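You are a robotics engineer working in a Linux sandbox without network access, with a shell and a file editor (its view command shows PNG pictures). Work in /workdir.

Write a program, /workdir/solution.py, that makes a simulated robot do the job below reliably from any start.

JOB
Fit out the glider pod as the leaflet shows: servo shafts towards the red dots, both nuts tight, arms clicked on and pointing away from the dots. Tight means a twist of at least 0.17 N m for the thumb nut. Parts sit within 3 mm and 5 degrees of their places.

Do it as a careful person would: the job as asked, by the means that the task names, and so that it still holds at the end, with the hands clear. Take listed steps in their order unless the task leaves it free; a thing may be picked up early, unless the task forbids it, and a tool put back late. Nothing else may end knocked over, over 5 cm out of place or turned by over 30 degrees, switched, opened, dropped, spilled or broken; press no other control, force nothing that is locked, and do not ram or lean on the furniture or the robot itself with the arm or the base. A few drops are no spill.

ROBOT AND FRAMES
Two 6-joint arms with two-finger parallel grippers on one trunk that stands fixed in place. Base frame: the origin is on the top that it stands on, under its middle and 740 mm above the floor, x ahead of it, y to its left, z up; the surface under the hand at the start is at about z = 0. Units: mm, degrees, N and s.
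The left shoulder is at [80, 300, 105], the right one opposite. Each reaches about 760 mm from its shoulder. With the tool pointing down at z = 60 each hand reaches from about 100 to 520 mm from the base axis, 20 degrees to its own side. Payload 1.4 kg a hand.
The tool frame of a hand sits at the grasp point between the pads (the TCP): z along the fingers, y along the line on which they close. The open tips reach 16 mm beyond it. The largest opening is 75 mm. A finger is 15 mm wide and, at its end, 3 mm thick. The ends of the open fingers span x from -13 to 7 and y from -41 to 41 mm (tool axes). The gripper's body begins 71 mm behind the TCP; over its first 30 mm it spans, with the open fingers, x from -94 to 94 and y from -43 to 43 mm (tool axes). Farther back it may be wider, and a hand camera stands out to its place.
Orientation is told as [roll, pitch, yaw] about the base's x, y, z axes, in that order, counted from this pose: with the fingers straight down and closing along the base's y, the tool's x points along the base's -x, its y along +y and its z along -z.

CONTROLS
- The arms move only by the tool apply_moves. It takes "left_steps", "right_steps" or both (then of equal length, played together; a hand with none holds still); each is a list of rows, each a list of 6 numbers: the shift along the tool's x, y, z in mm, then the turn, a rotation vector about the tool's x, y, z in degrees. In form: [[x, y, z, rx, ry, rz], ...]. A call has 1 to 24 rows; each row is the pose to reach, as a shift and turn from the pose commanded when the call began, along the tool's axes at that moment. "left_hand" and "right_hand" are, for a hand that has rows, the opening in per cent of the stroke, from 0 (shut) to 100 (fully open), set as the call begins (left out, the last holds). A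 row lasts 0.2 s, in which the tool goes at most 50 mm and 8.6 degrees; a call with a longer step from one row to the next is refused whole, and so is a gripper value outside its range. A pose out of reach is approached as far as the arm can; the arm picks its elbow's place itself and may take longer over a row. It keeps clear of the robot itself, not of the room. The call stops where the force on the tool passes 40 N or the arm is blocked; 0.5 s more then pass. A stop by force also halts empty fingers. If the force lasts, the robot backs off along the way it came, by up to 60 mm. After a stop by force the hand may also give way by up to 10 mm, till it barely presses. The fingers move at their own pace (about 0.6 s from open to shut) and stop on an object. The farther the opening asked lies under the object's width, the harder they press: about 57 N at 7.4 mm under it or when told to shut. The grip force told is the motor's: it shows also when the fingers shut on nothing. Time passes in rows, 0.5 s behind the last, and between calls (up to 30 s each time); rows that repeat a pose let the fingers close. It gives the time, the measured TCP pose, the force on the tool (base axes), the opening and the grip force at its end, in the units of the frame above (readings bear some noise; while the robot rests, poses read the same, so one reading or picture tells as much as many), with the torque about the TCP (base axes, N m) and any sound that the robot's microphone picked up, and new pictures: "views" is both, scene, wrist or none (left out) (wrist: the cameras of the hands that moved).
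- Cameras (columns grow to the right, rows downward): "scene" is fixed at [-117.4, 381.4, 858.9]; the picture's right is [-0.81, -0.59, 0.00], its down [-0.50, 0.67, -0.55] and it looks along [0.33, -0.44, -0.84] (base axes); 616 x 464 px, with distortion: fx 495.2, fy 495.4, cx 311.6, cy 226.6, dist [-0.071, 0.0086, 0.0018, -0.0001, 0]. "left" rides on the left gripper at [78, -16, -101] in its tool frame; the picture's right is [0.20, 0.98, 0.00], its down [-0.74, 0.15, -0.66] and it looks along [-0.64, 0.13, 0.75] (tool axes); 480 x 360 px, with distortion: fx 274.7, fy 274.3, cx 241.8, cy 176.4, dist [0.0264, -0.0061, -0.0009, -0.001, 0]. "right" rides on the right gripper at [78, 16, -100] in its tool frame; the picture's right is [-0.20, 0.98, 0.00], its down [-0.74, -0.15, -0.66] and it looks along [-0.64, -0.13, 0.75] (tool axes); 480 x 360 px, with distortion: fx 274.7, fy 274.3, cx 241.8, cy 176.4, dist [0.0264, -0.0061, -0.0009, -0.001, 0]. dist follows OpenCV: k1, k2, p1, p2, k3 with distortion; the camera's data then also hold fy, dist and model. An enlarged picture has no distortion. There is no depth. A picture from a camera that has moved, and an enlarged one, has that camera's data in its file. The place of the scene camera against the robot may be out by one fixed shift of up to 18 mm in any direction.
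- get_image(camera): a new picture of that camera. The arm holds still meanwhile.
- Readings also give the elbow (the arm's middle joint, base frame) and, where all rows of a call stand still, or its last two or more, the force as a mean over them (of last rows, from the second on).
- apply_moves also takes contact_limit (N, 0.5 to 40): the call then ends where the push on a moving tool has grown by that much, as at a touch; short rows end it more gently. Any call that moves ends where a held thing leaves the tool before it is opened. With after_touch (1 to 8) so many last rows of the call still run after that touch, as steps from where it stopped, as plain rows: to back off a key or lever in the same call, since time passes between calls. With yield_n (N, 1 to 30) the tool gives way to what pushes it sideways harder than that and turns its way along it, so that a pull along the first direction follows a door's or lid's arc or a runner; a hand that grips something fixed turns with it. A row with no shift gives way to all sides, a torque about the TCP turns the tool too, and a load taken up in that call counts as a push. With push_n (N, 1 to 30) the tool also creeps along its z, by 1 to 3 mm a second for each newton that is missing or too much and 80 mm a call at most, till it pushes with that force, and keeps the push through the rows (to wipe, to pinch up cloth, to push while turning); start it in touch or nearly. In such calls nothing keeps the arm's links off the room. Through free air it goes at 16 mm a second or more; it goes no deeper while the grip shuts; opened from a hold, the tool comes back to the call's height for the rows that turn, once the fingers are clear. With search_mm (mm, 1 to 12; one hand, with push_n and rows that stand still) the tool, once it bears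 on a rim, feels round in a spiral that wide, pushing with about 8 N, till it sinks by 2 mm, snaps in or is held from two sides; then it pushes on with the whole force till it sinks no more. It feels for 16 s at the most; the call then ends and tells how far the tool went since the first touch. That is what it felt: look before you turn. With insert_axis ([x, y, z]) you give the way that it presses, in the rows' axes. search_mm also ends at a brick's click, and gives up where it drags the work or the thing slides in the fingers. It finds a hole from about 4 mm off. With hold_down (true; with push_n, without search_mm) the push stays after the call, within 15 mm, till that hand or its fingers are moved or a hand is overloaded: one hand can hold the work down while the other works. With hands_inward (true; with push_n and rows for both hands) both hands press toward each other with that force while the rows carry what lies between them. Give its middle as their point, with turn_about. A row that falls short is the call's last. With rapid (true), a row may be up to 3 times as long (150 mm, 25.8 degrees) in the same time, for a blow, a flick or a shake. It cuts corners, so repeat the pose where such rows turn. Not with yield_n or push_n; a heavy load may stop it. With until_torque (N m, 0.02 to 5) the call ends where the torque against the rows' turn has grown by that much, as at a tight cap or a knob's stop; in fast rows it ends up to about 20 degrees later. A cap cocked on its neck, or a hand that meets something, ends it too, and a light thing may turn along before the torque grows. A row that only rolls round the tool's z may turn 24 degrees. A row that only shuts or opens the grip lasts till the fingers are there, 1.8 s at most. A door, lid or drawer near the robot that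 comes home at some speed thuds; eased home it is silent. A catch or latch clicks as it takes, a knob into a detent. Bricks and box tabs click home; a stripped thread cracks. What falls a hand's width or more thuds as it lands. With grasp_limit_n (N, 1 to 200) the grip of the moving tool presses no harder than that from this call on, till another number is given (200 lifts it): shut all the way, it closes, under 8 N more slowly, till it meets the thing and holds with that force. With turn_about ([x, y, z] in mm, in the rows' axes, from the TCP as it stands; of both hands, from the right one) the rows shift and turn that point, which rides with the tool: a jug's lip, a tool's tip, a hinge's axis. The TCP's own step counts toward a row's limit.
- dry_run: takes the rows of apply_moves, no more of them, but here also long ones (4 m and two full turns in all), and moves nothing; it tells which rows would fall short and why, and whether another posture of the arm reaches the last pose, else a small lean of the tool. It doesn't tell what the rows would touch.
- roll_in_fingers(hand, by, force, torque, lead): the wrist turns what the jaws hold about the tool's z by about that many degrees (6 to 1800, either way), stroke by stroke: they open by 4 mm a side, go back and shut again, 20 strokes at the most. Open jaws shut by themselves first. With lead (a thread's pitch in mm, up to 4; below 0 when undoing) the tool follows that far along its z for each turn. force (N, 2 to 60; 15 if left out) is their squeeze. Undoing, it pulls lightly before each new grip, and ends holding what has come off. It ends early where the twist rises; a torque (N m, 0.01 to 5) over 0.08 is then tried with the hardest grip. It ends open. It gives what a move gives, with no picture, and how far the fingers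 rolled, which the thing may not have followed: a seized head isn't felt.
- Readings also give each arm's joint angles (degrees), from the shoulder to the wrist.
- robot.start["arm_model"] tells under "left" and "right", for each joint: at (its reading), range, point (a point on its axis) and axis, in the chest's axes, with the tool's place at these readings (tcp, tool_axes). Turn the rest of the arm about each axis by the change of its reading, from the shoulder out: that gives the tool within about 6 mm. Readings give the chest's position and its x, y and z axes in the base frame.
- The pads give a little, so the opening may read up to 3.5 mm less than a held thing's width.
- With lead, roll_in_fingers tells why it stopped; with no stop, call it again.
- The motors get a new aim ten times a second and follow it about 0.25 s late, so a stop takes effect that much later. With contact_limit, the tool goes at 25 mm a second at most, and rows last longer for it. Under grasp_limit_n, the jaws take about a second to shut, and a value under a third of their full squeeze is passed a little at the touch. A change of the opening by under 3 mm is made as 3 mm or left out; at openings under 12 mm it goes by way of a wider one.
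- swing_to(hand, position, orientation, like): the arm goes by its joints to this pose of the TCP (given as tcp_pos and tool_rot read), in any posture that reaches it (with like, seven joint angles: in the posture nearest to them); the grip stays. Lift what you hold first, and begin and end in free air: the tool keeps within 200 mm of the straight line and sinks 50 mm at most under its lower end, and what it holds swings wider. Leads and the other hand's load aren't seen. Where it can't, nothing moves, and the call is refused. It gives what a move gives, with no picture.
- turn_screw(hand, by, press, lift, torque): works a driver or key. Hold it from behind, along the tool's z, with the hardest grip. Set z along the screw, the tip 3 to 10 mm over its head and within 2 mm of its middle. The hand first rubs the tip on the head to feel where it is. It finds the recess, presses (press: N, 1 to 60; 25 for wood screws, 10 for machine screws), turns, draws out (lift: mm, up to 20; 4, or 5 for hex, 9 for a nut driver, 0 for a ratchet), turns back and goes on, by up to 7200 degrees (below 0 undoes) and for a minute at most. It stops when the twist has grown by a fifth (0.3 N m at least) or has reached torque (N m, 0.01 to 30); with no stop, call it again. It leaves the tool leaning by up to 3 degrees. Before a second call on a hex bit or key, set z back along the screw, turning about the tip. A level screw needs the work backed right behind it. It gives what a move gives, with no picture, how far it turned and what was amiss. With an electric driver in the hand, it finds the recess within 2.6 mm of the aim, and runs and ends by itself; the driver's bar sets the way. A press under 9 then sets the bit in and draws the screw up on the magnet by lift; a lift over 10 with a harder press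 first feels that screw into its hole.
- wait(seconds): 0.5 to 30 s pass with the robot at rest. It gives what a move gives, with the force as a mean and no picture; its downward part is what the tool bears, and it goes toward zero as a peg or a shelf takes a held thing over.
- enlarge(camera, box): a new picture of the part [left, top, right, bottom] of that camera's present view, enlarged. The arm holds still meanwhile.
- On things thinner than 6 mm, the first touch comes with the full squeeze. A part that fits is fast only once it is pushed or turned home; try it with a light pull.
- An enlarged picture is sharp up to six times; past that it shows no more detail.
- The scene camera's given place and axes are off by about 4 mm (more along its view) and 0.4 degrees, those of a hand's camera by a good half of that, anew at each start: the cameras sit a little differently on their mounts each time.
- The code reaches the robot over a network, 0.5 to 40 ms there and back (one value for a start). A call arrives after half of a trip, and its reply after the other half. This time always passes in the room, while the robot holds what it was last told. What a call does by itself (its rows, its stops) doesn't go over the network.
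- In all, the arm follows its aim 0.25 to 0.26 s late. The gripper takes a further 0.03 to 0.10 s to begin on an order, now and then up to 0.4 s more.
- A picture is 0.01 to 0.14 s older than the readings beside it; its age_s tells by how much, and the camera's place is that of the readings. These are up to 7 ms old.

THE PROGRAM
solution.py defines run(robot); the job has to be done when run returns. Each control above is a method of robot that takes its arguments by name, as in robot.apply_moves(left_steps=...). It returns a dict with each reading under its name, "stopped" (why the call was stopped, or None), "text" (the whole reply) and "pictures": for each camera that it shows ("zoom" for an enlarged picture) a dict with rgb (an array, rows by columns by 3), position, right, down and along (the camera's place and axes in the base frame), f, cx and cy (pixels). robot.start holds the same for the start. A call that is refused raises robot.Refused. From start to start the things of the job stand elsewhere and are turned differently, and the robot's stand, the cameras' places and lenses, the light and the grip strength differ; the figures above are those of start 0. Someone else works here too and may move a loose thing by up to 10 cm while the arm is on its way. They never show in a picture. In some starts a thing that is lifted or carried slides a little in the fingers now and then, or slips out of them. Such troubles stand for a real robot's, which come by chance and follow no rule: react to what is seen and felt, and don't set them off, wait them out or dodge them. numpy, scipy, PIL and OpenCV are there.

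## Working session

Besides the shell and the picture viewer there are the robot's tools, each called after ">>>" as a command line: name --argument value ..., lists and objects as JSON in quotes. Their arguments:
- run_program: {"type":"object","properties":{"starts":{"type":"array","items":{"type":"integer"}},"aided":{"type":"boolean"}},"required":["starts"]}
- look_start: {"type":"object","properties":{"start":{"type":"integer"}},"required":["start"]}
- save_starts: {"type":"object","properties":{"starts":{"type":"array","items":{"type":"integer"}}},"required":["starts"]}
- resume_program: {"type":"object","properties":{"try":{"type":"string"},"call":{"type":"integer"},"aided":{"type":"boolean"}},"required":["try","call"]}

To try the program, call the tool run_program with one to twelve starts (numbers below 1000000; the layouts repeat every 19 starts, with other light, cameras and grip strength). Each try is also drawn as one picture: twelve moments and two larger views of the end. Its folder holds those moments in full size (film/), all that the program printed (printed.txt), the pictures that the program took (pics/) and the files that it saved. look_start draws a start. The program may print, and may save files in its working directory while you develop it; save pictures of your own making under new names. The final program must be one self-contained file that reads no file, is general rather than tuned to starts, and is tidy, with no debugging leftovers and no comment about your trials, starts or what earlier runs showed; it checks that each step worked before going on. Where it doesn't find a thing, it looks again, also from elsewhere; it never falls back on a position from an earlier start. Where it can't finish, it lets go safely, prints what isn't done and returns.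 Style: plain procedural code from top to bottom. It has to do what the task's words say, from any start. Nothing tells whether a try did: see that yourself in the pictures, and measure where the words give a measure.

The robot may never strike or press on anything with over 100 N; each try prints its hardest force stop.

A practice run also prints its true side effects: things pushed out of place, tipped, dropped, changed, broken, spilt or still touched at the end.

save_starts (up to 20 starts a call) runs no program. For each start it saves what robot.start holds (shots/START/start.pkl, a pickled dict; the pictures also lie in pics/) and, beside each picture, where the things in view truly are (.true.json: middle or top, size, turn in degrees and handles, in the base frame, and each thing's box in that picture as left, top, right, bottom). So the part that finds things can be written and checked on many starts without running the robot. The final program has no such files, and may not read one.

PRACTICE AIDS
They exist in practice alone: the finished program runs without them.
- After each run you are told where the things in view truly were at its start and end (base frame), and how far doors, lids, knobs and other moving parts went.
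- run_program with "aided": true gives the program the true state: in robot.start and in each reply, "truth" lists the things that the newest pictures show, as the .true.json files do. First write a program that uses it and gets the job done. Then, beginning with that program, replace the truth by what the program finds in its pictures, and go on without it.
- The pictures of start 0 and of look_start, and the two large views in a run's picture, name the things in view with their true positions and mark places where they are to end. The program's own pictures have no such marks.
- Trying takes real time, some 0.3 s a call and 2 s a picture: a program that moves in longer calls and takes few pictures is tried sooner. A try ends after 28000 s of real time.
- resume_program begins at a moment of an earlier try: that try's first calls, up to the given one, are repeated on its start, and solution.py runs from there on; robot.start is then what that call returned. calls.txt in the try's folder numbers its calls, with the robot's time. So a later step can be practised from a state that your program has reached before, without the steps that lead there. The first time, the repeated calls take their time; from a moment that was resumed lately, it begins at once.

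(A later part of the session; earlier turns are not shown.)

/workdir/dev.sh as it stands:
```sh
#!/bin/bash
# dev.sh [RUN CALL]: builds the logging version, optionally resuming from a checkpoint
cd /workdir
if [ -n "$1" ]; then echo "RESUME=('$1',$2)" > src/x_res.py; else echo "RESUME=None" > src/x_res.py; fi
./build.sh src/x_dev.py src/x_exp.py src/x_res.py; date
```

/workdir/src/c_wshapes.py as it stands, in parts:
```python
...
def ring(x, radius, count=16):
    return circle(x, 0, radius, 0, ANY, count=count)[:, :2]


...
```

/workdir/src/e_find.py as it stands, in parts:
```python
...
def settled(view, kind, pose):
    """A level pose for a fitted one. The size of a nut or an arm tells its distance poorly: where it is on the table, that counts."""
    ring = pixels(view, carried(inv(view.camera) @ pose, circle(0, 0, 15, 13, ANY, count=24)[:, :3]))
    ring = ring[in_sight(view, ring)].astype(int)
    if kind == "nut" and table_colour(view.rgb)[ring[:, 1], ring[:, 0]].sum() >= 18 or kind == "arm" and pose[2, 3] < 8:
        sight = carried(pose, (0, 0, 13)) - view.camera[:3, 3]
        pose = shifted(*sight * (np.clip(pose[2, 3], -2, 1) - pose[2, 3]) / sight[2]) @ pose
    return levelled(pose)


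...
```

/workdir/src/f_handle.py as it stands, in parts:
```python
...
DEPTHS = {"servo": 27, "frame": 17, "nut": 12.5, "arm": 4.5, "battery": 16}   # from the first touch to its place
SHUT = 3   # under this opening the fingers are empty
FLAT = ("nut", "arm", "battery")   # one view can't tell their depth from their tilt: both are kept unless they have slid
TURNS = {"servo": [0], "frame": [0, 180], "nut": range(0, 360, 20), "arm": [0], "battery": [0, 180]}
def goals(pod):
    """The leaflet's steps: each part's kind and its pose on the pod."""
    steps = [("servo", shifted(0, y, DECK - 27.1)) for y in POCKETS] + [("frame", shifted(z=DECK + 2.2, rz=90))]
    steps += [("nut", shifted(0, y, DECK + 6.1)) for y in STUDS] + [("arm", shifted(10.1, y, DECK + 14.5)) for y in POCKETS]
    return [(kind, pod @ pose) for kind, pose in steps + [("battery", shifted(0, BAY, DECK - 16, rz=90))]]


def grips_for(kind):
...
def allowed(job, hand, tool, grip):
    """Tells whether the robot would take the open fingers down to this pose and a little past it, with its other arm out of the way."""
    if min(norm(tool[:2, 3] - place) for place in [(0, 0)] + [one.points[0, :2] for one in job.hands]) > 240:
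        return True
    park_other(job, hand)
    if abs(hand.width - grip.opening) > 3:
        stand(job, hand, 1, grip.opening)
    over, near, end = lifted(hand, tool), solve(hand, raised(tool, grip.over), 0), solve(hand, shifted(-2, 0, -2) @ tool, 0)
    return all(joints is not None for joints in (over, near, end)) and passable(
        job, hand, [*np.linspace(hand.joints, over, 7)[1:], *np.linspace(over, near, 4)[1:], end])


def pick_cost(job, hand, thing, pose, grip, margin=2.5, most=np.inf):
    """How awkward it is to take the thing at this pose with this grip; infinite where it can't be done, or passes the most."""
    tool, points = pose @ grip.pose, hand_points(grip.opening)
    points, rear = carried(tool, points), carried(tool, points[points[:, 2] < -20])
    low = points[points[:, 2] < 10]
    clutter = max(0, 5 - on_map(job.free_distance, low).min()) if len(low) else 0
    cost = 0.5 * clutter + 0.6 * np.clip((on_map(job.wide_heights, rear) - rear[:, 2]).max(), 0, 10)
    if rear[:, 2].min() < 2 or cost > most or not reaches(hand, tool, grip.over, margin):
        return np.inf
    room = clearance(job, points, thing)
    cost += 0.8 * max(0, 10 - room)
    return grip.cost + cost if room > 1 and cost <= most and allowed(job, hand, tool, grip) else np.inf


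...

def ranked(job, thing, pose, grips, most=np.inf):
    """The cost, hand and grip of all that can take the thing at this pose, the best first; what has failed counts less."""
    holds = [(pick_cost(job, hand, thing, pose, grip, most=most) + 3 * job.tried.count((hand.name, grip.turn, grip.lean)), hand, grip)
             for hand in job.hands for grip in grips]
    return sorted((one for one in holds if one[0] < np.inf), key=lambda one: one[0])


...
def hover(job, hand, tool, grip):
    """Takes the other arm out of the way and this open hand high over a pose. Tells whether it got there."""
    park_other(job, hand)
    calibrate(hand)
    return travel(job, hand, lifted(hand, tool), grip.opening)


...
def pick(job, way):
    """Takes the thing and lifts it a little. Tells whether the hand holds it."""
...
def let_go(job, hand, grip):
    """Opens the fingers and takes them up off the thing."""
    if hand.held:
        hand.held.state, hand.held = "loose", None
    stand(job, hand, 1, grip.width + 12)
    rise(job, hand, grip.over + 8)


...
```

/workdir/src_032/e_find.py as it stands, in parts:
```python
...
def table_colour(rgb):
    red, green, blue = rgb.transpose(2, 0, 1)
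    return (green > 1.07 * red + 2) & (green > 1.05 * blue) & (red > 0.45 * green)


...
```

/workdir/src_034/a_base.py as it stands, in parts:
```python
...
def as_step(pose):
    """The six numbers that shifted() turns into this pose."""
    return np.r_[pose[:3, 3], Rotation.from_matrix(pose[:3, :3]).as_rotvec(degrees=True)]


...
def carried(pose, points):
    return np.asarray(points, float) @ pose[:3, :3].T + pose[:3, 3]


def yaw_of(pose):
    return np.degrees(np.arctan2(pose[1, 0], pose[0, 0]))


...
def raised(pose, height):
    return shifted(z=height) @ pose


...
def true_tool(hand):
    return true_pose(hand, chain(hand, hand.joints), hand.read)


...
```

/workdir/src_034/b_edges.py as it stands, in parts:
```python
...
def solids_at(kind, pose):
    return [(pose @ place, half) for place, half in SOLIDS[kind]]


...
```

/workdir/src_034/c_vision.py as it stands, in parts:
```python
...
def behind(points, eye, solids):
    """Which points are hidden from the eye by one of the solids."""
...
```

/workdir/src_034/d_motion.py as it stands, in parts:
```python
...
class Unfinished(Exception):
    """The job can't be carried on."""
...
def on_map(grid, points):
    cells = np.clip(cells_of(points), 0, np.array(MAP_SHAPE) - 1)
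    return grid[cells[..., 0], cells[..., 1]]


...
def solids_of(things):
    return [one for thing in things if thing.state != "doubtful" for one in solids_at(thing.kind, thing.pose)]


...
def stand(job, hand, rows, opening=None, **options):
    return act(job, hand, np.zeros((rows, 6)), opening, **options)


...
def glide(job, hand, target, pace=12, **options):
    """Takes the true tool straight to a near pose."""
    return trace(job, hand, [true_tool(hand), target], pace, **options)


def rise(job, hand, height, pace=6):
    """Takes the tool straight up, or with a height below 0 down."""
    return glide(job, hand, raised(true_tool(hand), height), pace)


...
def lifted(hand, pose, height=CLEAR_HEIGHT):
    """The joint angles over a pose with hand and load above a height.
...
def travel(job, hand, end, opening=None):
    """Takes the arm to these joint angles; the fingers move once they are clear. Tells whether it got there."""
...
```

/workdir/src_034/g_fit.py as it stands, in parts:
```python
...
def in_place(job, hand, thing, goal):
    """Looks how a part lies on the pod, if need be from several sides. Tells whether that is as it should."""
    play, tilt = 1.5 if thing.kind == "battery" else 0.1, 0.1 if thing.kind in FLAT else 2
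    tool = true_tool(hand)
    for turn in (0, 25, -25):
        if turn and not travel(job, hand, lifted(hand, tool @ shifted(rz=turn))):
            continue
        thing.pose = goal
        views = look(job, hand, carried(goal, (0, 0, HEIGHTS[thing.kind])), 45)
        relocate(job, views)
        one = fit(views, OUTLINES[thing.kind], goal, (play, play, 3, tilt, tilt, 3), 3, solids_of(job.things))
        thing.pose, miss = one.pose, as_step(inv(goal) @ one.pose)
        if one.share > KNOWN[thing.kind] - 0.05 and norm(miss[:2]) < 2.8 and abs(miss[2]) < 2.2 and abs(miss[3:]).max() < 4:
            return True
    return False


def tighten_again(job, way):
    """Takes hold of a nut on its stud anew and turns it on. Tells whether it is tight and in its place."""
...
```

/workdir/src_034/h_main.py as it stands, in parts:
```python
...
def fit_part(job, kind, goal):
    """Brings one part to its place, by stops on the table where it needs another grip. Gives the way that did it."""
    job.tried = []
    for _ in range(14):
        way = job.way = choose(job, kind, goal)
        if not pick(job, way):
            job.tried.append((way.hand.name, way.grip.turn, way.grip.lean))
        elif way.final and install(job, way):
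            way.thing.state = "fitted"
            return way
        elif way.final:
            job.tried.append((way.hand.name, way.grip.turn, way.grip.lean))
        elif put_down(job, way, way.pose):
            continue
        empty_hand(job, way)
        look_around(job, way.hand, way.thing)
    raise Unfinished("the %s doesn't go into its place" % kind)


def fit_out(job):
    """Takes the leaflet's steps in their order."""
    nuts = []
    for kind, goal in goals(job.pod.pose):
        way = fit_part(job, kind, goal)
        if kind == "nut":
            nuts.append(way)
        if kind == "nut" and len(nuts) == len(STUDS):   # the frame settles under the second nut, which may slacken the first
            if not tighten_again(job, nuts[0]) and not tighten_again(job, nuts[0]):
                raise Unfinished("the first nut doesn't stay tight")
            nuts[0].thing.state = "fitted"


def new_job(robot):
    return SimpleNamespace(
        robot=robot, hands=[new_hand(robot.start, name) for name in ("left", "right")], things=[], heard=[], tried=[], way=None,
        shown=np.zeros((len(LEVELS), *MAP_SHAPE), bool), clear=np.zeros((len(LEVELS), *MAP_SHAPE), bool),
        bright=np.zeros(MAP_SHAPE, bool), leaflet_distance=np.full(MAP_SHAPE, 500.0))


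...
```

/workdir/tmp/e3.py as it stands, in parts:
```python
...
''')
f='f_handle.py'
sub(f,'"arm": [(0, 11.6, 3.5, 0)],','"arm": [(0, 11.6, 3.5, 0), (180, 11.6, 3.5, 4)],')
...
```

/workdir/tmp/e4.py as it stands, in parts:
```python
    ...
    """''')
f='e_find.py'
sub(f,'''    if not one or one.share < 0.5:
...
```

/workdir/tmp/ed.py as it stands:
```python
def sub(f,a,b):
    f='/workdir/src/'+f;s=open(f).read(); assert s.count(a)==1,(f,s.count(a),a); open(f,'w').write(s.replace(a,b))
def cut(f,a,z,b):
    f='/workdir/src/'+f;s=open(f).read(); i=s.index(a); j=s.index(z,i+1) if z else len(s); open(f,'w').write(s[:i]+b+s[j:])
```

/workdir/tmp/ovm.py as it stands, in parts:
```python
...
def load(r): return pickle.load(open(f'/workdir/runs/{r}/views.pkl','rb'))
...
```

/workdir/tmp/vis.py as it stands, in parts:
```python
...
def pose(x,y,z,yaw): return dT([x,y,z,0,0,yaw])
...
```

```bash
cd /workdir/tmp && export OMP_NUM_THREADS=1 && cat ov.py; python ov.py 038_204 4 74:1 75:1 83:1 84:1 99:1 100:1 109:1 110:1 2>&1 | tail -3; cat ../src/c_vision.py
```

```text
# ov.py RUN ncols view[:0|1] ...  overlays all logged fits of these views
from lib0 import *
import sys
V,F,job=pickle.load(open(f'/workdir/runs/{sys.argv[1]}/views.pkl','rb'));ims=[]
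for a in sys.argv[3:]:
    i,j=(list(map(int,a.split(':')))+[-1])[:2];v=V[i][j];im=bright(v.rgb).copy()
    if v.hidden is not None: cv2.drawContours(im,cv2.findContours(v.hidden.astype(np.uint8),0,1)[0],-1,(0,120,255),1)
    for f,col in zip([f for f in F if f['view']==i],[(255,0,255),(0,255,255),(255,128,0),(0,255,0)]*3):
        v.camera=f['cams'][j]
        for u in edge_places(v,visible_part(v,f['outline'],f['guess'],f['solids']),f['pose'])[1]: cv2.circle(im,(int(u[0]*8),int(u[1]*8)),8,col,-1,cv2.LINE_AA,3)
    cv2.putText(im,a,(3,14),0,0.5,(255,0,255),1);ims.append(im)
tile(ims,int(sys.argv[2]))
    V,F,job=pickle.load(open(f'/workdir/runs/{sys.argv[1]}/views.pkl','rb'));ims=[]
                        ~~~~^^^^^^^^^^^^^^^^^^^^^^^^^^^^^^^^^^^^^^^^^^^^^^^
FileNotFoundError: [Errno 2] No such file or directory: '/workdir/runs/038_204/views.pkl'


# ---------------------------------------------------------------- fitting outlines to pictures

def pixels(view, points):
    """Where points, given in the camera's frame, lie in its picture."""
    depth = np.maximum(points[..., 2], 1.0)
    x, y = points[..., 0] / depth, points[..., 1] / depth
    k1, k2, p1, p2, _ = view.dist
    r2 = np.minimum(x * x + y * y, 2.0)
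    grow = 1 + k1 * r2 + k2 * r2 * r2
    u = x * grow + 2 * p1 * x * y + p2 * (r2 + 2 * x * x)
    v = y * grow + 2 * p2 * x * y + p1 * (r2 + 2 * y * y)
    return np.stack([view.fx * u + view.cx, view.fy * v + view.cy], -1)


def with_yellowness(rgb):
    """The picture with a fourth channel, in which brass stands out however light or dark it mirrors."""
    return np.dstack([rgb, 110 * np.log((rgb[..., 1] + 40) / (rgb[..., 2] + 40))])


def new_view(picture, camera):
    rgb = picture["rgb"].astype(np.float32)
    return SimpleNamespace(
        rgb=rgb, channels=with_yellowness(rgb), camera=camera, fx=picture["f"], fy=picture.get("fy", picture["f"]),
        cx=picture["cx"], cy=picture["cy"], dist=np.asarray(picture.get("dist", np.zeros(5)), float), hidden=None)


def in_sight(view, uv, border=3):
    """Which of these pixels lie in the picture and are not covered by the hand."""
    rows, columns = view.rgb.shape[:2]
    u, v = uv[..., 0], uv[..., 1]
    inside = (u > border) & (u < columns - 1 - border) & (v > border) & (v < rows - 1 - border)
    if view.hidden is not None:
        inside &= ~view.hidden[np.clip(v, 0, rows - 1).astype(int), np.clip(u, 0, columns - 1).astype(int)]
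    return inside


def shows(view, point):
    seen = carried(inv(view.camera), point)
    return seen[2] > 20 and in_sight(view, pixels(view, seen))


def covered_by_hand(view, tool, width):
    """The part of the picture that the fingers and the gripper's body cover."""
    hulls = [[(x, y, z) for x in (-62, 4) for y in (-70, 70) for z in (-58, -100)]]
    for side in (-1, 1):
        sections = finger_sections(width, side)
        hulls += [np.vstack(pair) for pair in zip(sections, sections[1:])]
    mask = np.zeros(view.rgb.shape[:2], np.uint8)
    for hull in hulls:
        corners = cv2.convexHull(pixels(view, carried(inv(view.camera) @ tool, hull)).astype(np.int32))
        cv2.fillConvexPoly(mask, corners, 1)
    return cv2.dilate(mask, np.ones((round(view.fx / 110) * 2 + 1,) * 2, np.uint8)) > 0


def behind(points, eye, solids):
    """Which points are hidden from the eye by one of the solids."""
    hidden = np.zeros(len(points), bool)
    for pose, half in solids:
        start, end = carried(inv(pose), points), carried(inv(pose), eye)
        way = np.where(abs(end - start) < 1e-6, 1e-6, end - start)
        one, other = (0.7 - half - start) / way, (half - 0.7 - start) / way
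        enter, leave = np.minimum(one, other).max(1), np.maximum(one, other).min(1)
        hidden |= (enter < leave) & (leave > 0) & (enter < 1)
    return hidden


def edge_places(view, outline, pose):
    """The outline's points as the view sees them: in the thing's frame, in pixels, the way inward and pixels per mm."""
    to_camera = inv(view.camera) @ pose
    eye = inv(to_camera)[:3, 3]
    points, along, inward = outline[:, 0:3].copy(), outline[:, 3:6], outline[:, 6:9]
    facing = ((eye - points) * inward).sum(1) < 0
    points[:, 2] = np.where(facing, outline[:, 9], points[:, 2])
    seen = carried(to_camera, points)
    uv = pixels(view, seen)
    tangent = pixels(view, carried(to_camera, points + 0.1 * along)) - uv
    across = tangent[:, ::-1] * (1, -1) / np.maximum(norm(tangent, axis=1), 1e-9)[:, None]
    zoom = ((pixels(view, carried(to_camera, points + 0.1 * inward)) - uv) * across).sum(1) / 0.1
    return points, uv, across * np.sign(zoom)[:, None], abs(zoom)


def visible_part(view, outline, pose, solids):
    points, uv, _, zoom = edge_places(view, outline, pose)
    depth = carried(inv(view.camera) @ pose, points)[:, 2]
    clear = ~behind(carried(pose, points), view.camera[:3, 3], solids)
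    return outline[clear & in_sight(view, uv) & (depth > 20) & (zoom * depth > 0.25 * view.fx)]


def find_edges(view, uv, across, colours, reach):
    """How far inward from each pixel, within its reach, the colour changes most as expected; and by how much."""
    steps = np.linspace(-1, 1, 25)[None] * reach[:, None]
    half = np.maximum(0.9, reach / 10)[:, None]
    sideways = across[:, ::-1] * (1, -1)
    change = 0
    for sign in (1, -1):
        for lane in (-1, 0, 1):
            at = (uv + lane * sideways)[:, None] + across[:, None] * (steps + sign * half)[..., None]
            samples = cv2.remap(view.channels, at.astype(np.float32), None, cv2.INTER_LINEAR, borderMode=cv2.BORDER_REPLICATE)
            change = change + sign * samples / 3
    rise = np.where(colours.any(1)[:, None], np.einsum("nsc,nc->ns", change, colours), norm(change[..., :3], axis=2) / 2)
    favoured = rise * (1 - 0.4 * np.linspace(-1, 1, 25) ** 2)
    peak = np.zeros(rise.shape, bool)
    peak[:, 1:-1] = (rise[:, 1:-1] >= rise[:, :-2]) & (rise[:, 1:-1] >= rise[:, 2:])
    best = np.clip(np.argmax(np.where(peak, favoured, -1e9), 1), 1, 23)
    row = np.arange(len(uv))
    before, top, after = rise[row, best - 1], rise[row, best], rise[row, best + 1]
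    fine = np.clip(0.5 * (before - after) / np.minimum(before - 2 * top + after, -1e-6), -1, 1)
    return steps[row, best] + fine * reach / 12, np.where(peak[row, best], top, 0)


def fit(views, outline, guess, spread, reach, solids=(), pivot=np.eye(4)):
    """Moves a thing from its guessed pose till its outline lies on the edges in the views.

    spread tells how far it may be off along and about the axes of the pivot (a pose in its own frame), and
    reach (mm) how far edges are looked for at first. Points behind the solids are left out.
    Gives the pose, the share of the points in sight that found their edge, and their number.
    """
    pose, stiffness = guess, 1 / np.asarray(spread, float) ** 2
    reaches = [reach * 0.6 ** k for k in range(9) if reach * 0.6 ** k > 0.9] + [0.8, 0.8]
    nudges = [pivot @ shifted(*step) @ inv(pivot) for step in np.eye(6) * 0.01]
    parts = [visible_part(view, outline, guess, solids) for view in views]
    for reach in reaches:
        slopes, misses, scales = [], [], []
        for view, part in zip(views, parts):
            if not len(part):
                continue
            points, uv, across, zoom = edge_places(view, part, pose)
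            span = np.maximum(reach * zoom, 2.0)
            offset, rise = find_edges(view, uv, across, part[:, 10:], span)
            good = (rise > 9) & in_sight(view, uv)
            to_camera = inv(view.camera) @ pose
            moved = [((pixels(view, carried(to_camera @ nudge, points)) - uv) * across).sum(1) / 0.01 for nudge in nudges]
            slopes.append(np.array(moved).T[good])
            misses.append(offset[good])
            scales.append(span[good] / 4)
        if sum(map(len, misses)) < 6:
            return SimpleNamespace(pose=guess, share=0.0, hits=0)
        slopes, misses, scales = np.vstack(slopes), np.concatenate(misses), np.concatenate(scales)
        strayed, step = as_step(inv(guess @ pivot) @ pose @ pivot), np.zeros(6)
        for soften in (3, 2, 1.3, 1, 1):
            weights = 1 / (1 + ((misses - slopes @ step) / (scales * soften)) ** 2) ** 2 / scales ** 2
            step = np.linalg.solve(slopes.T @ (slopes * weights[:, None]) + np.diag(stiffness),
                                   slopes.T @ (weights * misses) - stiffness * strayed)
        pose = pose @ pivot @ shifted(*step) @ inv(pivot)
    hits = int((abs(misses - slopes @ step) < 1.5 * scales).sum())
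    return SimpleNamespace(pose=pose, share=hits / sum(map(len, parts)), hits=hits)


# ---------------------------------------------------------------- spotting things in a picture

def on_plane(view, uv, height):
    """Where the lines of sight through these pixels meet a level plane."""
    matrix = np.array([[view.fx, 0, view.cx], [0, view.fy, view.cy], [0, 0, 1]])
    flat = cv2.undistortPoints(np.asarray(uv, float).reshape(-1, 1, 2), matrix, view.dist)[:, 0]
    rays = np.c_[flat, np.ones(len(flat))] @ view.camera[:3, :3].T
    return view.camera[:3, 3] + rays * ((height - view.camera[2, 3]) / np.minimum(rays[:, 2], -0.05))[:, None]


def whiteness(rgb):
    return rgb.min(2)


def redness(rgb):
    return (rgb[..., 0] - rgb[..., 1]) / (rgb[..., 0] + rgb[..., 1] + 20)


def brassiness(rgb):
    return (rgb[..., 0] - rgb[..., 2]) / (rgb[..., 0] + rgb[..., 2] + 20)


def patches(view, measure, levels, height, size):
    """The poses on the table under level patches or holes of this length and width."""
    values, found = measure(cv2.GaussianBlur(view.rgb, (0, 0), 0.7)), []
    for level in levels:
        for contour in cv2.findContours((values > level).astype(np.uint8), cv2.RETR_LIST, cv2.CHAIN_APPROX_SIMPLE)[0]:
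            if cv2.contourArea(contour) < 25 or not in_sight(view, contour[:, 0], 0).all():
                continue
            (x, y), sides, angle = cv2.minAreaRect(on_plane(view, contour, height)[:, :2].astype(np.float32))
            pose = shifted(x, y, rz=angle if sides[0] > sides[1] else angle + 90)
            fitting = (abs(np.sort(sides)[::-1] - size) < 2 + 0.25 * np.array(size)).all()
            if fitting and norm(view.camera[:2, 3] - (x, y)) < 450 and all(apart(pose, other) > 2 for other in found):
                found.append(pose)
    return found


# How each kind shows: a measure of colour, its levels, the patch's height and size, and the thing's poses from there.
WHITE_LEVELS = (190, 160, 130, 100, 220)
MARKS = {
    "pod": (whiteness, (100, 70, 130), DECK, (40.6, 20.6),
            [shifted(rz=turn) @ shifted(y=y) for turn in (0, 180) for y in POCKETS]),
    "servo": (whiteness, WHITE_LEVELS, 39, (19, 16), [shifted(rz=turn) @ shifted(8) for turn in (0, 90, 180, 270)]),
    "frame": (redness, (0.3,), 2, (41, 20), [shifted(0, y, rz=90) for y in POCKETS]),
    "nut": (brassiness, (0.3, 0.12, 0.5), 11, (26, 23), [shifted()]),
    "arm": (whiteness, WHITE_LEVELS, 8, (34, 14), [shifted(rz=turn) @ shifted(10.5) for turn in (0, 180)]),
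    "battery": (whiteness, WHITE_LEVELS, 29, (42, 18), [shifted()]),
}


def spot(view, kind, floor=0, spread=(4, 4, 3, 0.7, 0.7, 8)):
    """The fits of this kind's outline at all patches that could belong to it, standing at the height of the floor."""
    measure, levels, height, size, offsets = MARKS[kind]
    found = []
    for patch in patches(view, measure, levels, floor + height, size):
        fits = [fit([view], OUTLINES[kind], guess, spread, 4, solids_at(kind, guess))
                for guess in (raised(patch @ offset, floor) for offset in offsets)]
        found.append(max(fits, key=lambda one: one.hits * one.share))
    return found
```

```bash
cd /workdir/tmp && export OMP_NUM_THREADS=1 && cat vv.py; python vv.py 4 0.8 038_204:74:1 038_204:75:1 038_204:83:1 038_204:84:1 038_204:99:1 038_204:100:1 038_204:109:1 038_204:110:1 2>&1 | tail -3
```

```text
# vv.py ncols scale RUN_START:view[:0|1][:kind] ... shows views, with the colour masks beside if a kind is given
from lib0 import *
import sys
ims=[]
for a in sys.argv[3:]:
    r,i,*m=a.split(':');v=get_view(r,int(i),int(m[0]) if m else -1);s=float(sys.argv[2])
    L=[bright(v.rgb)]+([(np.dstack(colour_masks(v,m[1]))*255*(1-.6*v.hidden[...,None])).astype(np.uint8)] if len(m)>1 else [])
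    for im in L:
        im=cv2.resize(im,None,fx=s,fy=s,interpolation=cv2.INTER_AREA);cv2.putText(im,a[4:],(3,12),0,0.4,(255,0,255),1);ims.append(im)
tile(ims,int(sys.argv[1]))
```

View /workdir/tmp/a.png

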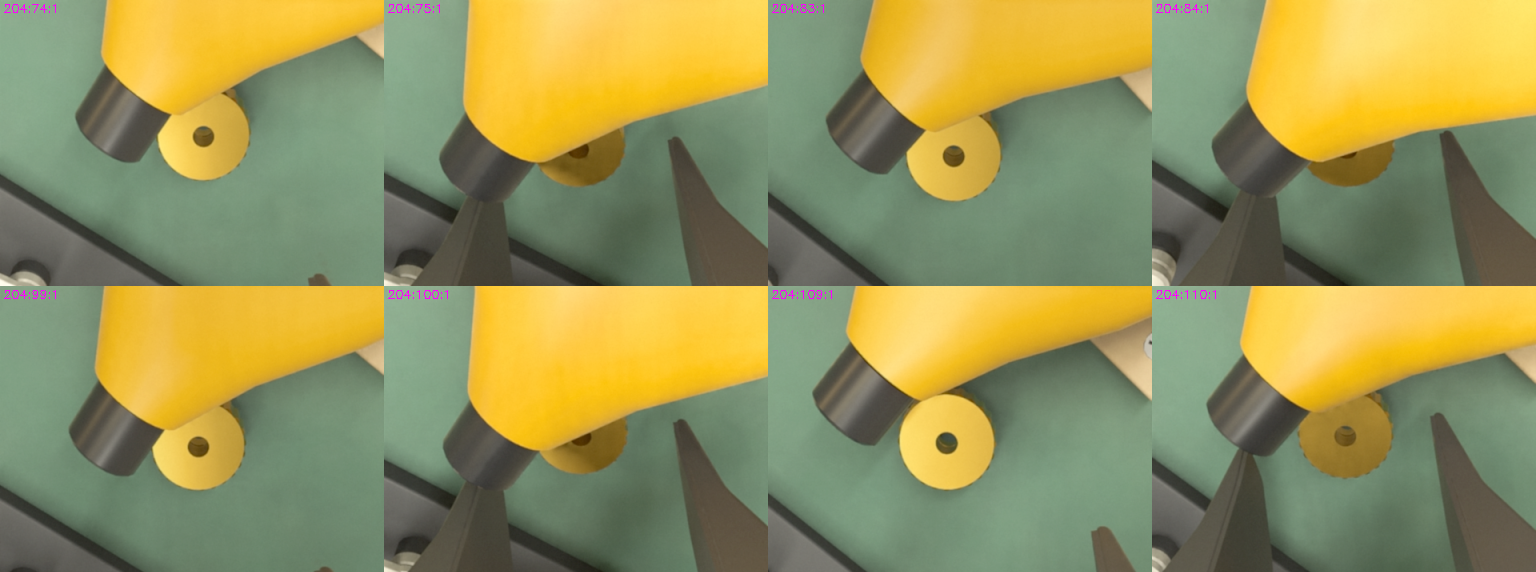

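```bash
cd /workdir && export OMP_NUM_THREADS=1 && sed -n '/WAY #1202/,$p' runs/038_start202/log.txt | cut -c1-220 | head -90; echo; sed -n '/WAY #564/,/WAY #607/p' runs/038_start210/log.txt | cut -c1-200; echo;  grep -n "^stock\|around" runs/038_start211/log.txt | cut -c1-330
```

```text
WAY #1202 battery left 52 24 True [501.03 -83.12   0.59] 28.67 
  #1205 near True [ 39.7  58.2  34.1  60.7  79.8 -19.1] [ 4.68 -0.95  3.96  0.56  0.88 -0.27] F [ 7.2 -4.3  1.3] M [ 0.04  0.04 -0.02] w 72.00 0.10 t 1346.40
    v131 find_again sh 0.61 59 [-0.15  1.61  0.22  0.   -0.    0.82]
    v131 find_again sh 1.00 96 [-0.15 -5.37  0.43 -0.01  0.    0.24]
    v131 find_again sh 1.00 96 [ 0.07  0.13  0.13 -0.01  0.    0.04]
  #1208 near False [ 39.7  58.2  34.2  60.7  79.8 -19.1] [10.48 -0.78  2.78  0.61  0.98 -0.14] F [ 3.1 -2.5  1.5] M [ 0.04  0.03 -0.04] w 72.00 0.00 t 1347.40
  #1208 pick False  F [ 3.1 -2.5  1.5] M [ 0.04  0.03 -0.04] w 72.00 0.00 t 1347.40
    lie search 3 battery up sh 0.68 at [501. -84.   0.]
    lie examine 3 battery up sh 0.79 at [503. -86.   0.]
    v135 examine sh 0.55 79 [-0.24  0.08  0.54  0.    0.01  1.01]
    v135 examine sh 0.55 79 [ 0.24 -0.08  0.54 -0.   -0.01  1.02]
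  around [('battery', 502, -86, 1)]
CK 1242
WAY #1242 battery left 52 34 True [502.31 -85.71   0.54] 29.01 
  #1244 near True [ 38.6  44.   61.8  36.8  76.3 -17.8] [-0.5   0.6  -0.57 -0.16  0.22 -0.16] F [ 6.4 -5.2  0.6] M [ 0.03  0.1  -0.03] w 72.00 0.10 t 1391.60
    v138 find_again sh 0.55 53 [-0.57  1.17 -0.66 -0.    0.   -0.26]
    v138 find_again sh 1.00 96 [-0.57  3.23 -0.62 -0.01  0.    0.01]
    v138 find_again sh 1.00 96 [ 0.18 -0.06  0.01 -0.01  0.    0.35]
  #1248   off [ 38.6  43.4  66.1  32.4  75.7 -17.8] [-2.77 -1.28  0.79  0.25 -0.49  0.  ] F [ 9.9 -7.   1.9] M [ 0.05  0.1  -0.04] w 72.00 0.10 t 1393.70
  #1249   off [ 38.5  43.4  66.9  31.8  76.  -18. ] [-2.78  1.34 -1.47 -0.17 -0.39  0.07] F [ 1.5 -0.3  0.9] M [0.02 0.03 0.04] w 72.00 0.00 t 1394.80
    shut dz 2.78 [-2.77  1.27 -1.66] 51.00
  #1252   off [ 38.6  43.3  67.   31.4  76.5 -18.1] [-2.99  1.57 -1.11 -0.52 -0.48  0.37] F [ 0.4 -0.1  0.7] M [ 0.03  0.05 -0.03] w 72.00 0.00 t 1398.20
    shut dz 2.59 [-2.93  1.13 -1.04] 51.00
    shut dz 0.11 [-0.26  0.16  0.51] 51.00
    v139 find_held sh 0.94 90 [ 0.77  0.01  0.    0.03  0.01 -0.46]
    v139 find_held sh 0.94 90 [ 0.07  0.13  0.91  0.07  0.11 -0.18]
    v139 find_held sh 0.94 90 [ 0.13  0.13  0.83  0.28  0.13 -0.06]
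    v139 find_held sh 0.51 49 [ 13.04  -1.33 -19.79  -0.55   6.33  -0.98]
  #1260 pick True  F [-0.2 -0.1 -2.7] M [-0.05 -0.03 -0.02] w 51.00 59.80 t 1405.50
  low 97 99 99 99 98 98 38 30 30 30 30 30 31 31 31 31 31 31 31 19 19 14 14 59 59 69 69 70 70 70 70 70
    v140 find_held sh 0.89 85 [ 0.05 -0.02  0.    0.03  0.01  0.23]
    v140 find_held sh 0.90 86 [-0.75  0.12  1.05 -0.04  0.25  0.48]
    v140 find_held sh 0.90 86 [-0.77  0.11  1.08 -0.14  0.25  0.41]
    v140 find_held sh 0.59 57 [  6.77  -1.42 -15.31  -0.81  17.58   0.47]
    v140 relocate sh 0.85 187 [-0.91 -0.18 -0.02 -0.2  -0.36  0.25]
    v141 find_held sh 0.89 85 [ 0.01 -0.07  0.    0.03  0.01  0.1 ]
    v141 find_held sh 0.90 86 [-0.77  0.12  1.   -0.05  0.31  0.28]
    v141 find_held sh 0.90 86 [-0.8   0.12  1.05 -0.19  0.29  0.19]
    v141 find_held sh 0.52 50 [-2.   -2.06 -2.85  1.07 17.4   1.92]
    v141 relocate sh 0.83 169 [-0.18  0.34 -0.23 -0.06 -0.01  0.03]
    v142 find_held sh 0.89 85 [ 0.01  0.07  0.    0.03  0.01 -0.05]
    v142 find_held sh 0.92 88 [-0.82  0.2   1.06 -0.12  0.32  0.13]
    v142 find_held sh 0.92 88 [-0.88  0.19  1.14 -0.41  0.31 -0.05]
    v142 find_held sh 0.27 26 [ 2.28 -0.95 -8.   -0.68 12.19  6.22]
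    v142 relocate sh 0.82 166 [ 0.13 -0.32 -0.12  0.04 -0.1   0.  ]
  #1275 lined True [ 0.58 -0.05  2.27  0.11 -0.28 -0.07] F [ 0.5 -0.3  0.8] M [0.02 0.03 0.01] w 51.00 60.00 t 1420.10
  #1277 push 10  [ 0.13  1.    1.65  0.   -0.31 -0.17] F [-5.8  1.4 11.5] M [-0.04  0.51 -0.01] w 51.00 59.90 t 1424.90
  #1280 enter True [-0.01  0.19  2.05  0.1  -0.3  -0.07] F [-2.3  0.6  0. ] M [-0.05  0.02  0.04] w 51.00 59.90 t 1427.90
    v143 relocate sh 0.86 173 [-0.05 -0.39  0.16  0.04  0.2  -0.06]
    v143 in_place sh 0.57 55 [-0.44  4.18  1.43  0.02 -0.01  0.55]
    v144 relocate sh 0.86 249 [-0.19 -0.39  0.29  0.1   0.03  0.05]
    v144 in_place sh 0.56 54 [-0.67  3.1   1.54 -0.01  0.01  0.6 ]
    v145 relocate sh 0.88 84 [-0.54  1.64 -0.03  0.01  0.11 -0.31]
    v145 in_place sh 0.62 60 [-0.29  2.79  1.29 -0.01 -0.01 -0.42]
  in_place False [-0.29  2.79  1.29 -0.01 -0.01 -0.42]
  around [('battery', 281, 230, 41)]
CK 1309
WAY #1332 battery left 29 0 True [280.76 230.45  41.49] 91.07 
    v149 find_again sh 0.68 65 [-0.77  2.24  2.16  0.    0.    0.45]
    v149 find_again sh 1.00 96 [-0.89 -4.29  1.82  0.    0.01  0.26]
  #1338 near True [ 23.4  -9.9 119.3  65.7  89.1 -65.4] [-0.71  0.05 -0.46  0.01 -0.01  0.18] F [ 0.3 -0.7  1.2] M [ 0.02  0.05 -0.02] w 49.50 0.10 t 1473.10
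    v150 find_again sh 1.00 96 [ 0.87 -0.12 -0.23  0.    0.01  0.37]
    v150 find_again sh 1.00 96 [ 0.87 -0.12 -0.22  0.    0.01  0.37]
    shut dz -0.13 [-0.35 -0.85  0.53] 28.20
    v151 find_held sh 1.00 96 [-0.73  0.06  0.    0.    0.02 -0.21]
    v151 find_held sh 1.00 96 [-0.81  0.08  0.14  0.01  0.2  -0.25]
    v151 find_held sh 1.00 96 [-0.8   0.07  0.13  0.08  0.21 -0.24]
    v151 find_held sh 0.78 75 [ 2.45  0.2  -5.05 -0.7  11.58 -1.48]
  #1348 pick True  F [ 0.8  0.4 -1.2] M [ 0.   -0.01  0.05] w 28.20 60.00 t 1479.80
  low 70 70 70 70
    v152 find_held sh 1.00 96 [ 0.    0.    0.    0.    0.02 -0.02]
    v152 find_held sh 1.00 96 [-0.07  0.02  0.13  0.01  0.23 -0.06]
    v152 find_held sh 1.00 96 [-0.05  0.01  0.11  0.04  0.24 -0.06]
    v152 find_held sh 1.00 96 [-0.08  0.05 -5.79  0.    0.17 -0.05]
    v152 relocate sh 0.77 163 [-0.95  0.63 -0.5  -0.13  0.49  0.  ]
    v153 find_held sh 1.00 96 [0.03 0.01 0.   0.   0.03 0.03]
    v153 find_held sh 1.00 96 [-0.07  0.04  0.17 -0.01  0.2   0.02]
    v153 find_held sh 1.00 96 [-0.08  0.05  0.18 -0.07  0.19  0.01]
    v153 find_held sh 1.00 96 [-0.11  0.02 -5.75 -0.05  0.14  0.03]
    v153 relocate sh 0.70 145 [ 0.19 -0.09 -0.44 -0.08 -0.08 -0.02]
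    v154 find_held sh 1.00 96 [ 0.    0.    0.    0.    0.03 -0.03]
    v154 find_held sh 1.00 96 [-0.09  0.02  0.15  0.    0.21 -0.05]
    v154 find_held sh 1.00 96 [-0.08  0.02  0.14  0.07  0.21 -0.05]
    v154 find_held sh 1.00 96 [-0.11 -0.   -5.76 -0.    0.15 -0.04]
    v154 relocate sh 0.70 129 [ 0.14 -0.11  0.33  0.03  0.04  0.03]
  #1362 lined True [-0.09 -0.09  2.32  0.21 -0.15  0.21] F [-1.2  1.  -1.1] M [-0.04  0.02 -0.03] w 28.20 60.30 t 1486.90
  #1366 enter True [-0.51 -0.37  2.24  0.31 -0.14  0.21] F [ 0.2 -0.3 -1.6] M [-0.01  0.02 -0.01] w 28.20 60.40 t 1492.30
    v155 relocate sh 0.77 231 [ 0.51  0.22 -0.07  0.05  0.01 -0.07]
    v155 in_place sh 1.00 96 [-0.3  -0.58  2.91  0.01  0.05  0.11]
    v156 relocate sh 0.81 207 [-0.96  0.91  0.24  0.18 -0.03  0.21]

WAY #564 nut left 24 0 True [388.51  43.85   0.6 ] 106.32 
    v89 find_again sh 0.83 73 [-0.52  1.52 -0.89  0.   -0.    0.  ]
    v89 find_again sh 0.81 71 [-0.42  1.52 -0.67  0.   -0.    0.  ]
    v89 find_again sh 0.83 73 [ 1.31 -0.35  2.29  0.    0.   -0.  ]
  #571 near True [ 41.7  42.5  66.1  72.1  89.1 -52.2] [-1.   -0.09 -1.97 -0.13  0.09  0.31] F [-5.1  5.5 -0.8] M [-0.05  0.01 -0.06] w 44.10 0.00 t 669.40
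    v90 find_again sh 0.00 0 [-0. -0.  0.  0.  0.  0.]
    v90 find_again sh 0.00 0 [-0. -0.  0.  0.  0.  0.]
  #574 pick False  F [0.3 0.7 1.1] M [-0.01 -0.01 -0.01] w 44.10 0.10 t 670.40
    lie search 3 nut up sh 0.91 at [460.  57.   0.]
    lie examine 3 nut up sh 0.90 at [460.  57.   0.]
    v94 examine sh 0.68 90 [-0.29  0.03  0.77  0.    0.    0.03]
    v94 examine sh 0.65 86 [ 0.29 -0.02  0.8  -0.   -0.    0.03]
  around [('battery', 398, 223, 3), ('arm', 381, -245, 17), ('arm', 328, -243, 18), ('arm', 276, -241, 16), ('nut', 460, 57, 1)]
CK 607
WAY #607 nut left 24 0 True [460.2   57.19   0.77] 30.03 

5:stock [('pod', 285, 11), ('servo', 345, 248), ('battery', 535, 257), ('servo', 397, 82), ('nut', 170, -209), ('servo', 320, -190), ('nut', 454, -178), ('arm', 320, -238), ('frame', 406, -86), ('arm', 269, -232)]
65:  around [('battery', 535, 255, 2), ('servo', 397, 82, 0), ('nut', 170, -209, 1), ('nut', 454, -178, 0), ('arm', 320, -238, 18), ('frame', 406, -86, 17), ('arm', 269, -232, 16), ('servo~', 343, 243, 10)]
142:  around [('battery', 535, 255, 2), ('nut', 170, -209, 1), ('nut', 454, -178, 0), ('arm', 320, -238, 18), ('frame', 406, -86, 17), ('arm', 269, -232, 16), ('servo~', 384, 300, 10)]
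154:  around [('battery', 536, 255, 2), ('nut', 170, -209, 1), ('nut', 454, -178, 0), ('arm', 320, -238, 18), ('frame', 406, -86, 17), ('arm', 269, -232, 16), ('servo~', 431, 296, 10)]
165:  around [('battery', 538, 256, 1), ('nut', 170, -209, 1), ('nut', 454, -178, 0), ('arm', 320, -238, 18), ('frame', 406, -86, 17), ('arm', 269, -232, 16), ('servo~', 451, 285, 10)]
176:  around [('battery', 538, 256, 1), ('nut', 170, -209, 1), ('nut', 454, -178, 0), ('arm', 320, -238, 18), ('frame', 406, -86, 17), ('arm', 269, -232, 16), ('servo~', 419, 272, 10)]
195:  around [('battery', 538, 256, 1), ('nut', 170, -209, 1), ('nut', 454, -178, 0), ('arm', 320, -238, 18), ('frame', 406, -86, 17), ('arm', 269, -232, 16), ('servo', 448, 243, 1)]
```

```bash
cd /workdir/tmp && cp -r ../src ../src_038 && python - <<'E'
from ed import *
sub('f_handle.py','''    stand(job, hand, 1, grip.width + 12)
    rise(job, hand, grip.over + 8)
''','''    stand(job, hand, 1, min(grip.width + 12, WIDEST))
    above = raised(true_tool(hand), grip.over + 8)
    for _ in range(3):
        glide(job, hand, above, 6)
        if true_tool(hand)[2, 3] > above[2, 3] - 6:
            break
''')
sub('f_handle.py','''SHUT = 3   # under this opening the fingers are empty
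''','''SHUT, WIDEST = 3, 61   # under the one opening the fingers are empty, over the other they jam between the pod's sides
''')
sub('f_handle.py','''        stand(job, hand, 1, grip.opening)
    over, near, end''','''        travel(job, hand, lifted(hand, true_tool(hand)), grip.opening)
    over, near, end''')
sub('f_handle.py','''    cost = 0.5 * clutter + 0.6 * np.clip((on_map(job.wide_heights, rear) - rear[:, 2]).max(), 0, 10)
    if rear[:, 2].min() < 2 or''','''    eye = carried(raised(tool, grip.over), CAMERA_PLACE[hand.name])
    unseen = behind(carried(pose, OUTLINES[thing.kind][:, :3]), eye, solids_at("pod", job.pod.pose)).mean() if pose[2, 3] < 30 else 0
    cost = 0.5 * clutter + 0.6 * np.clip((on_map(job.wide_heights, rear) - rear[:, 2]).max(), 0, 10) + 8 * unseen
    if rear[:, 2].min() < 1.5 or''')
sub('f_handle.py','''def ranked(job, thing, pose, grips, most=np.inf):''','''def failures(job, hand, tool):
    """How often this hand has failed with the part when it came from this side."""
    return sum(other is hand and norm(as_step(inv(tool) @ pose)[3:]) < 11 for other, pose in job.tried)


def ranked(job, thing, pose, grips, most=np.inf):''')
sub('f_handle.py','3 * job.tried.count((hand.name, grip.turn, grip.lean))','3 * failures(job, hand, pose @ grip.pose)')
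sub('h_main.py','''        if not pick(job, way):
            job.tried.append((way.hand.name, way.grip.turn, way.grip.lean))
''','''        approach = way.hand, way.thing.pose @ way.grip.pose
        if not pick(job, way):
            job.tried.append(approach)
''')
sub('h_main.py','''            job.tried.append((way.hand.name, way.grip.turn, way.grip.lean))
''','''            job.tried.append(approach)
''')
sub('e_find.py','''    if kind == "nut" and table_colour(view.rgb)[ring[:, 1], ring[:, 0]].sum() >= 18 or kind == "arm" and pose[2, 3] < 8:
''','''    bare = table_colour(view.rgb)[ring[:, 1], ring[:, 0]].sum() >= 18
    if kind == "nut" and (bare or pose[2, 3] < 0) or kind == "arm" and pose[2, 3] < 8:
''')
sub('g_fit.py','''        one = fit(views, OUTLINES[thing.kind], goal, (play, play, 3, tilt, tilt, 3), 3, solids_of(job.things))
''','''        fits = [fit(views, OUTLINES[thing.kind], goal, (play, play, 3, tilt, tilt, 3), reach, solids_of(job.things)) for reach in (3, 1.5)]
        one = max(fits, key=lambda fitted: fitted.hits)
''')
cut('h_main.py','def fit_out(job):','def new_job','''def fit_out(job):
    """Takes the leaflet's steps in their order, and looks at the end whether all that shows is still in its place."""
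    ways = []
    for kind, goal in goals(job.pod.pose):
        ways.append(fit_part(job, kind, goal))
        nuts = [way for way in ways if way.thing.kind == "nut"]
        if kind == "nut" and len(nuts) == len(STUDS):   # the frame settles under the second nut, which may slacken the first
            if not tighten_again(job, nuts[0]) and not tighten_again(job, nuts[0]):
                raise Unfinished("the first nut doesn't stay tight")
            nuts[0].thing.state = "fitted"
    for way in ways[len(POCKETS):-1]:
        if not hover(job, way.hand, way.pose @ way.grip.pose, way.grip) or not in_place(job, way.hand, way.thing, way.pose):
            way.thing.state = "loose"
    if any(way.thing.state != "fitted" for way in ways):
        raise Unfinished("not all parts are seen to have stayed in their places")


''')
E
cd .. && export OMP_NUM_THREADS=1 && cd tmp && cat > t4.py <<'E'
from lib0 import *
import lib0;lib0.allowed=lambda *a: True
for run,ck in (('204',445),('204',953)):
  job,_=pickle.load(open(f'/workdir/runs/038_start{run}/ck_{ck}.pkl','rb'));job.tried=[]
  for t in job.things:
    if t.kind=='nut' and t.state=='loose' and t.pose[1,3]>-200:
      print(t.pose[:3,3])
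      for c,h,g in ranked(job,t,t.pose,grips_for('nut'))[:10]:
        tool=t.pose@g.pose;eye=carried(raised(tool,g.over),CAMERA_PLACE[h.name])
        print(h.name,g.turn,g.lean,round(c,1),round(yaw_of(tool@DOWN)),behind(carried(t.pose,OUTLINES['nut'][:,:3]),eye,solids_at('pod',job.pod.pose)).mean())
E
python t4.py
```

```text
[ 216.67 -170.04   -2.  ]
right 280 0 9.3 -34 1.0
right 280 -12 10.8 -34 0.8181818181818182
right 260 0 13.8 -54 0.8636363636363636
right 300 0 14.5 -14 1.0
left 280 12 17.1 -34 1.0
right 280 12 17.1 -34 1.0
right 280 -24 18.1 -34 0.4772727272727273
right 260 -12 19.3 -54 0.6136363636363636
right 260 -24 19.7 -54 0.29545454545454547
right 280 -37 21.7 -34 0.25
[ 216.53 -169.13   -4.26]
right 280 0 10.6 -36 1.0
right 280 -12 13.7 -36 0.8409090909090909
right 300 0 15.2 -16 1.0
right 280 -24 16.9 -36 0.4772727272727273
left 280 12 17.1 -36 1.0
right 280 12 17.1 -36 1.0
right 300 -12 22.2 -16 1.0
```

```bash
cd /workdir && ./dev.sh
```

```text
1914 solution.py
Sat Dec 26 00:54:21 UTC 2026
```

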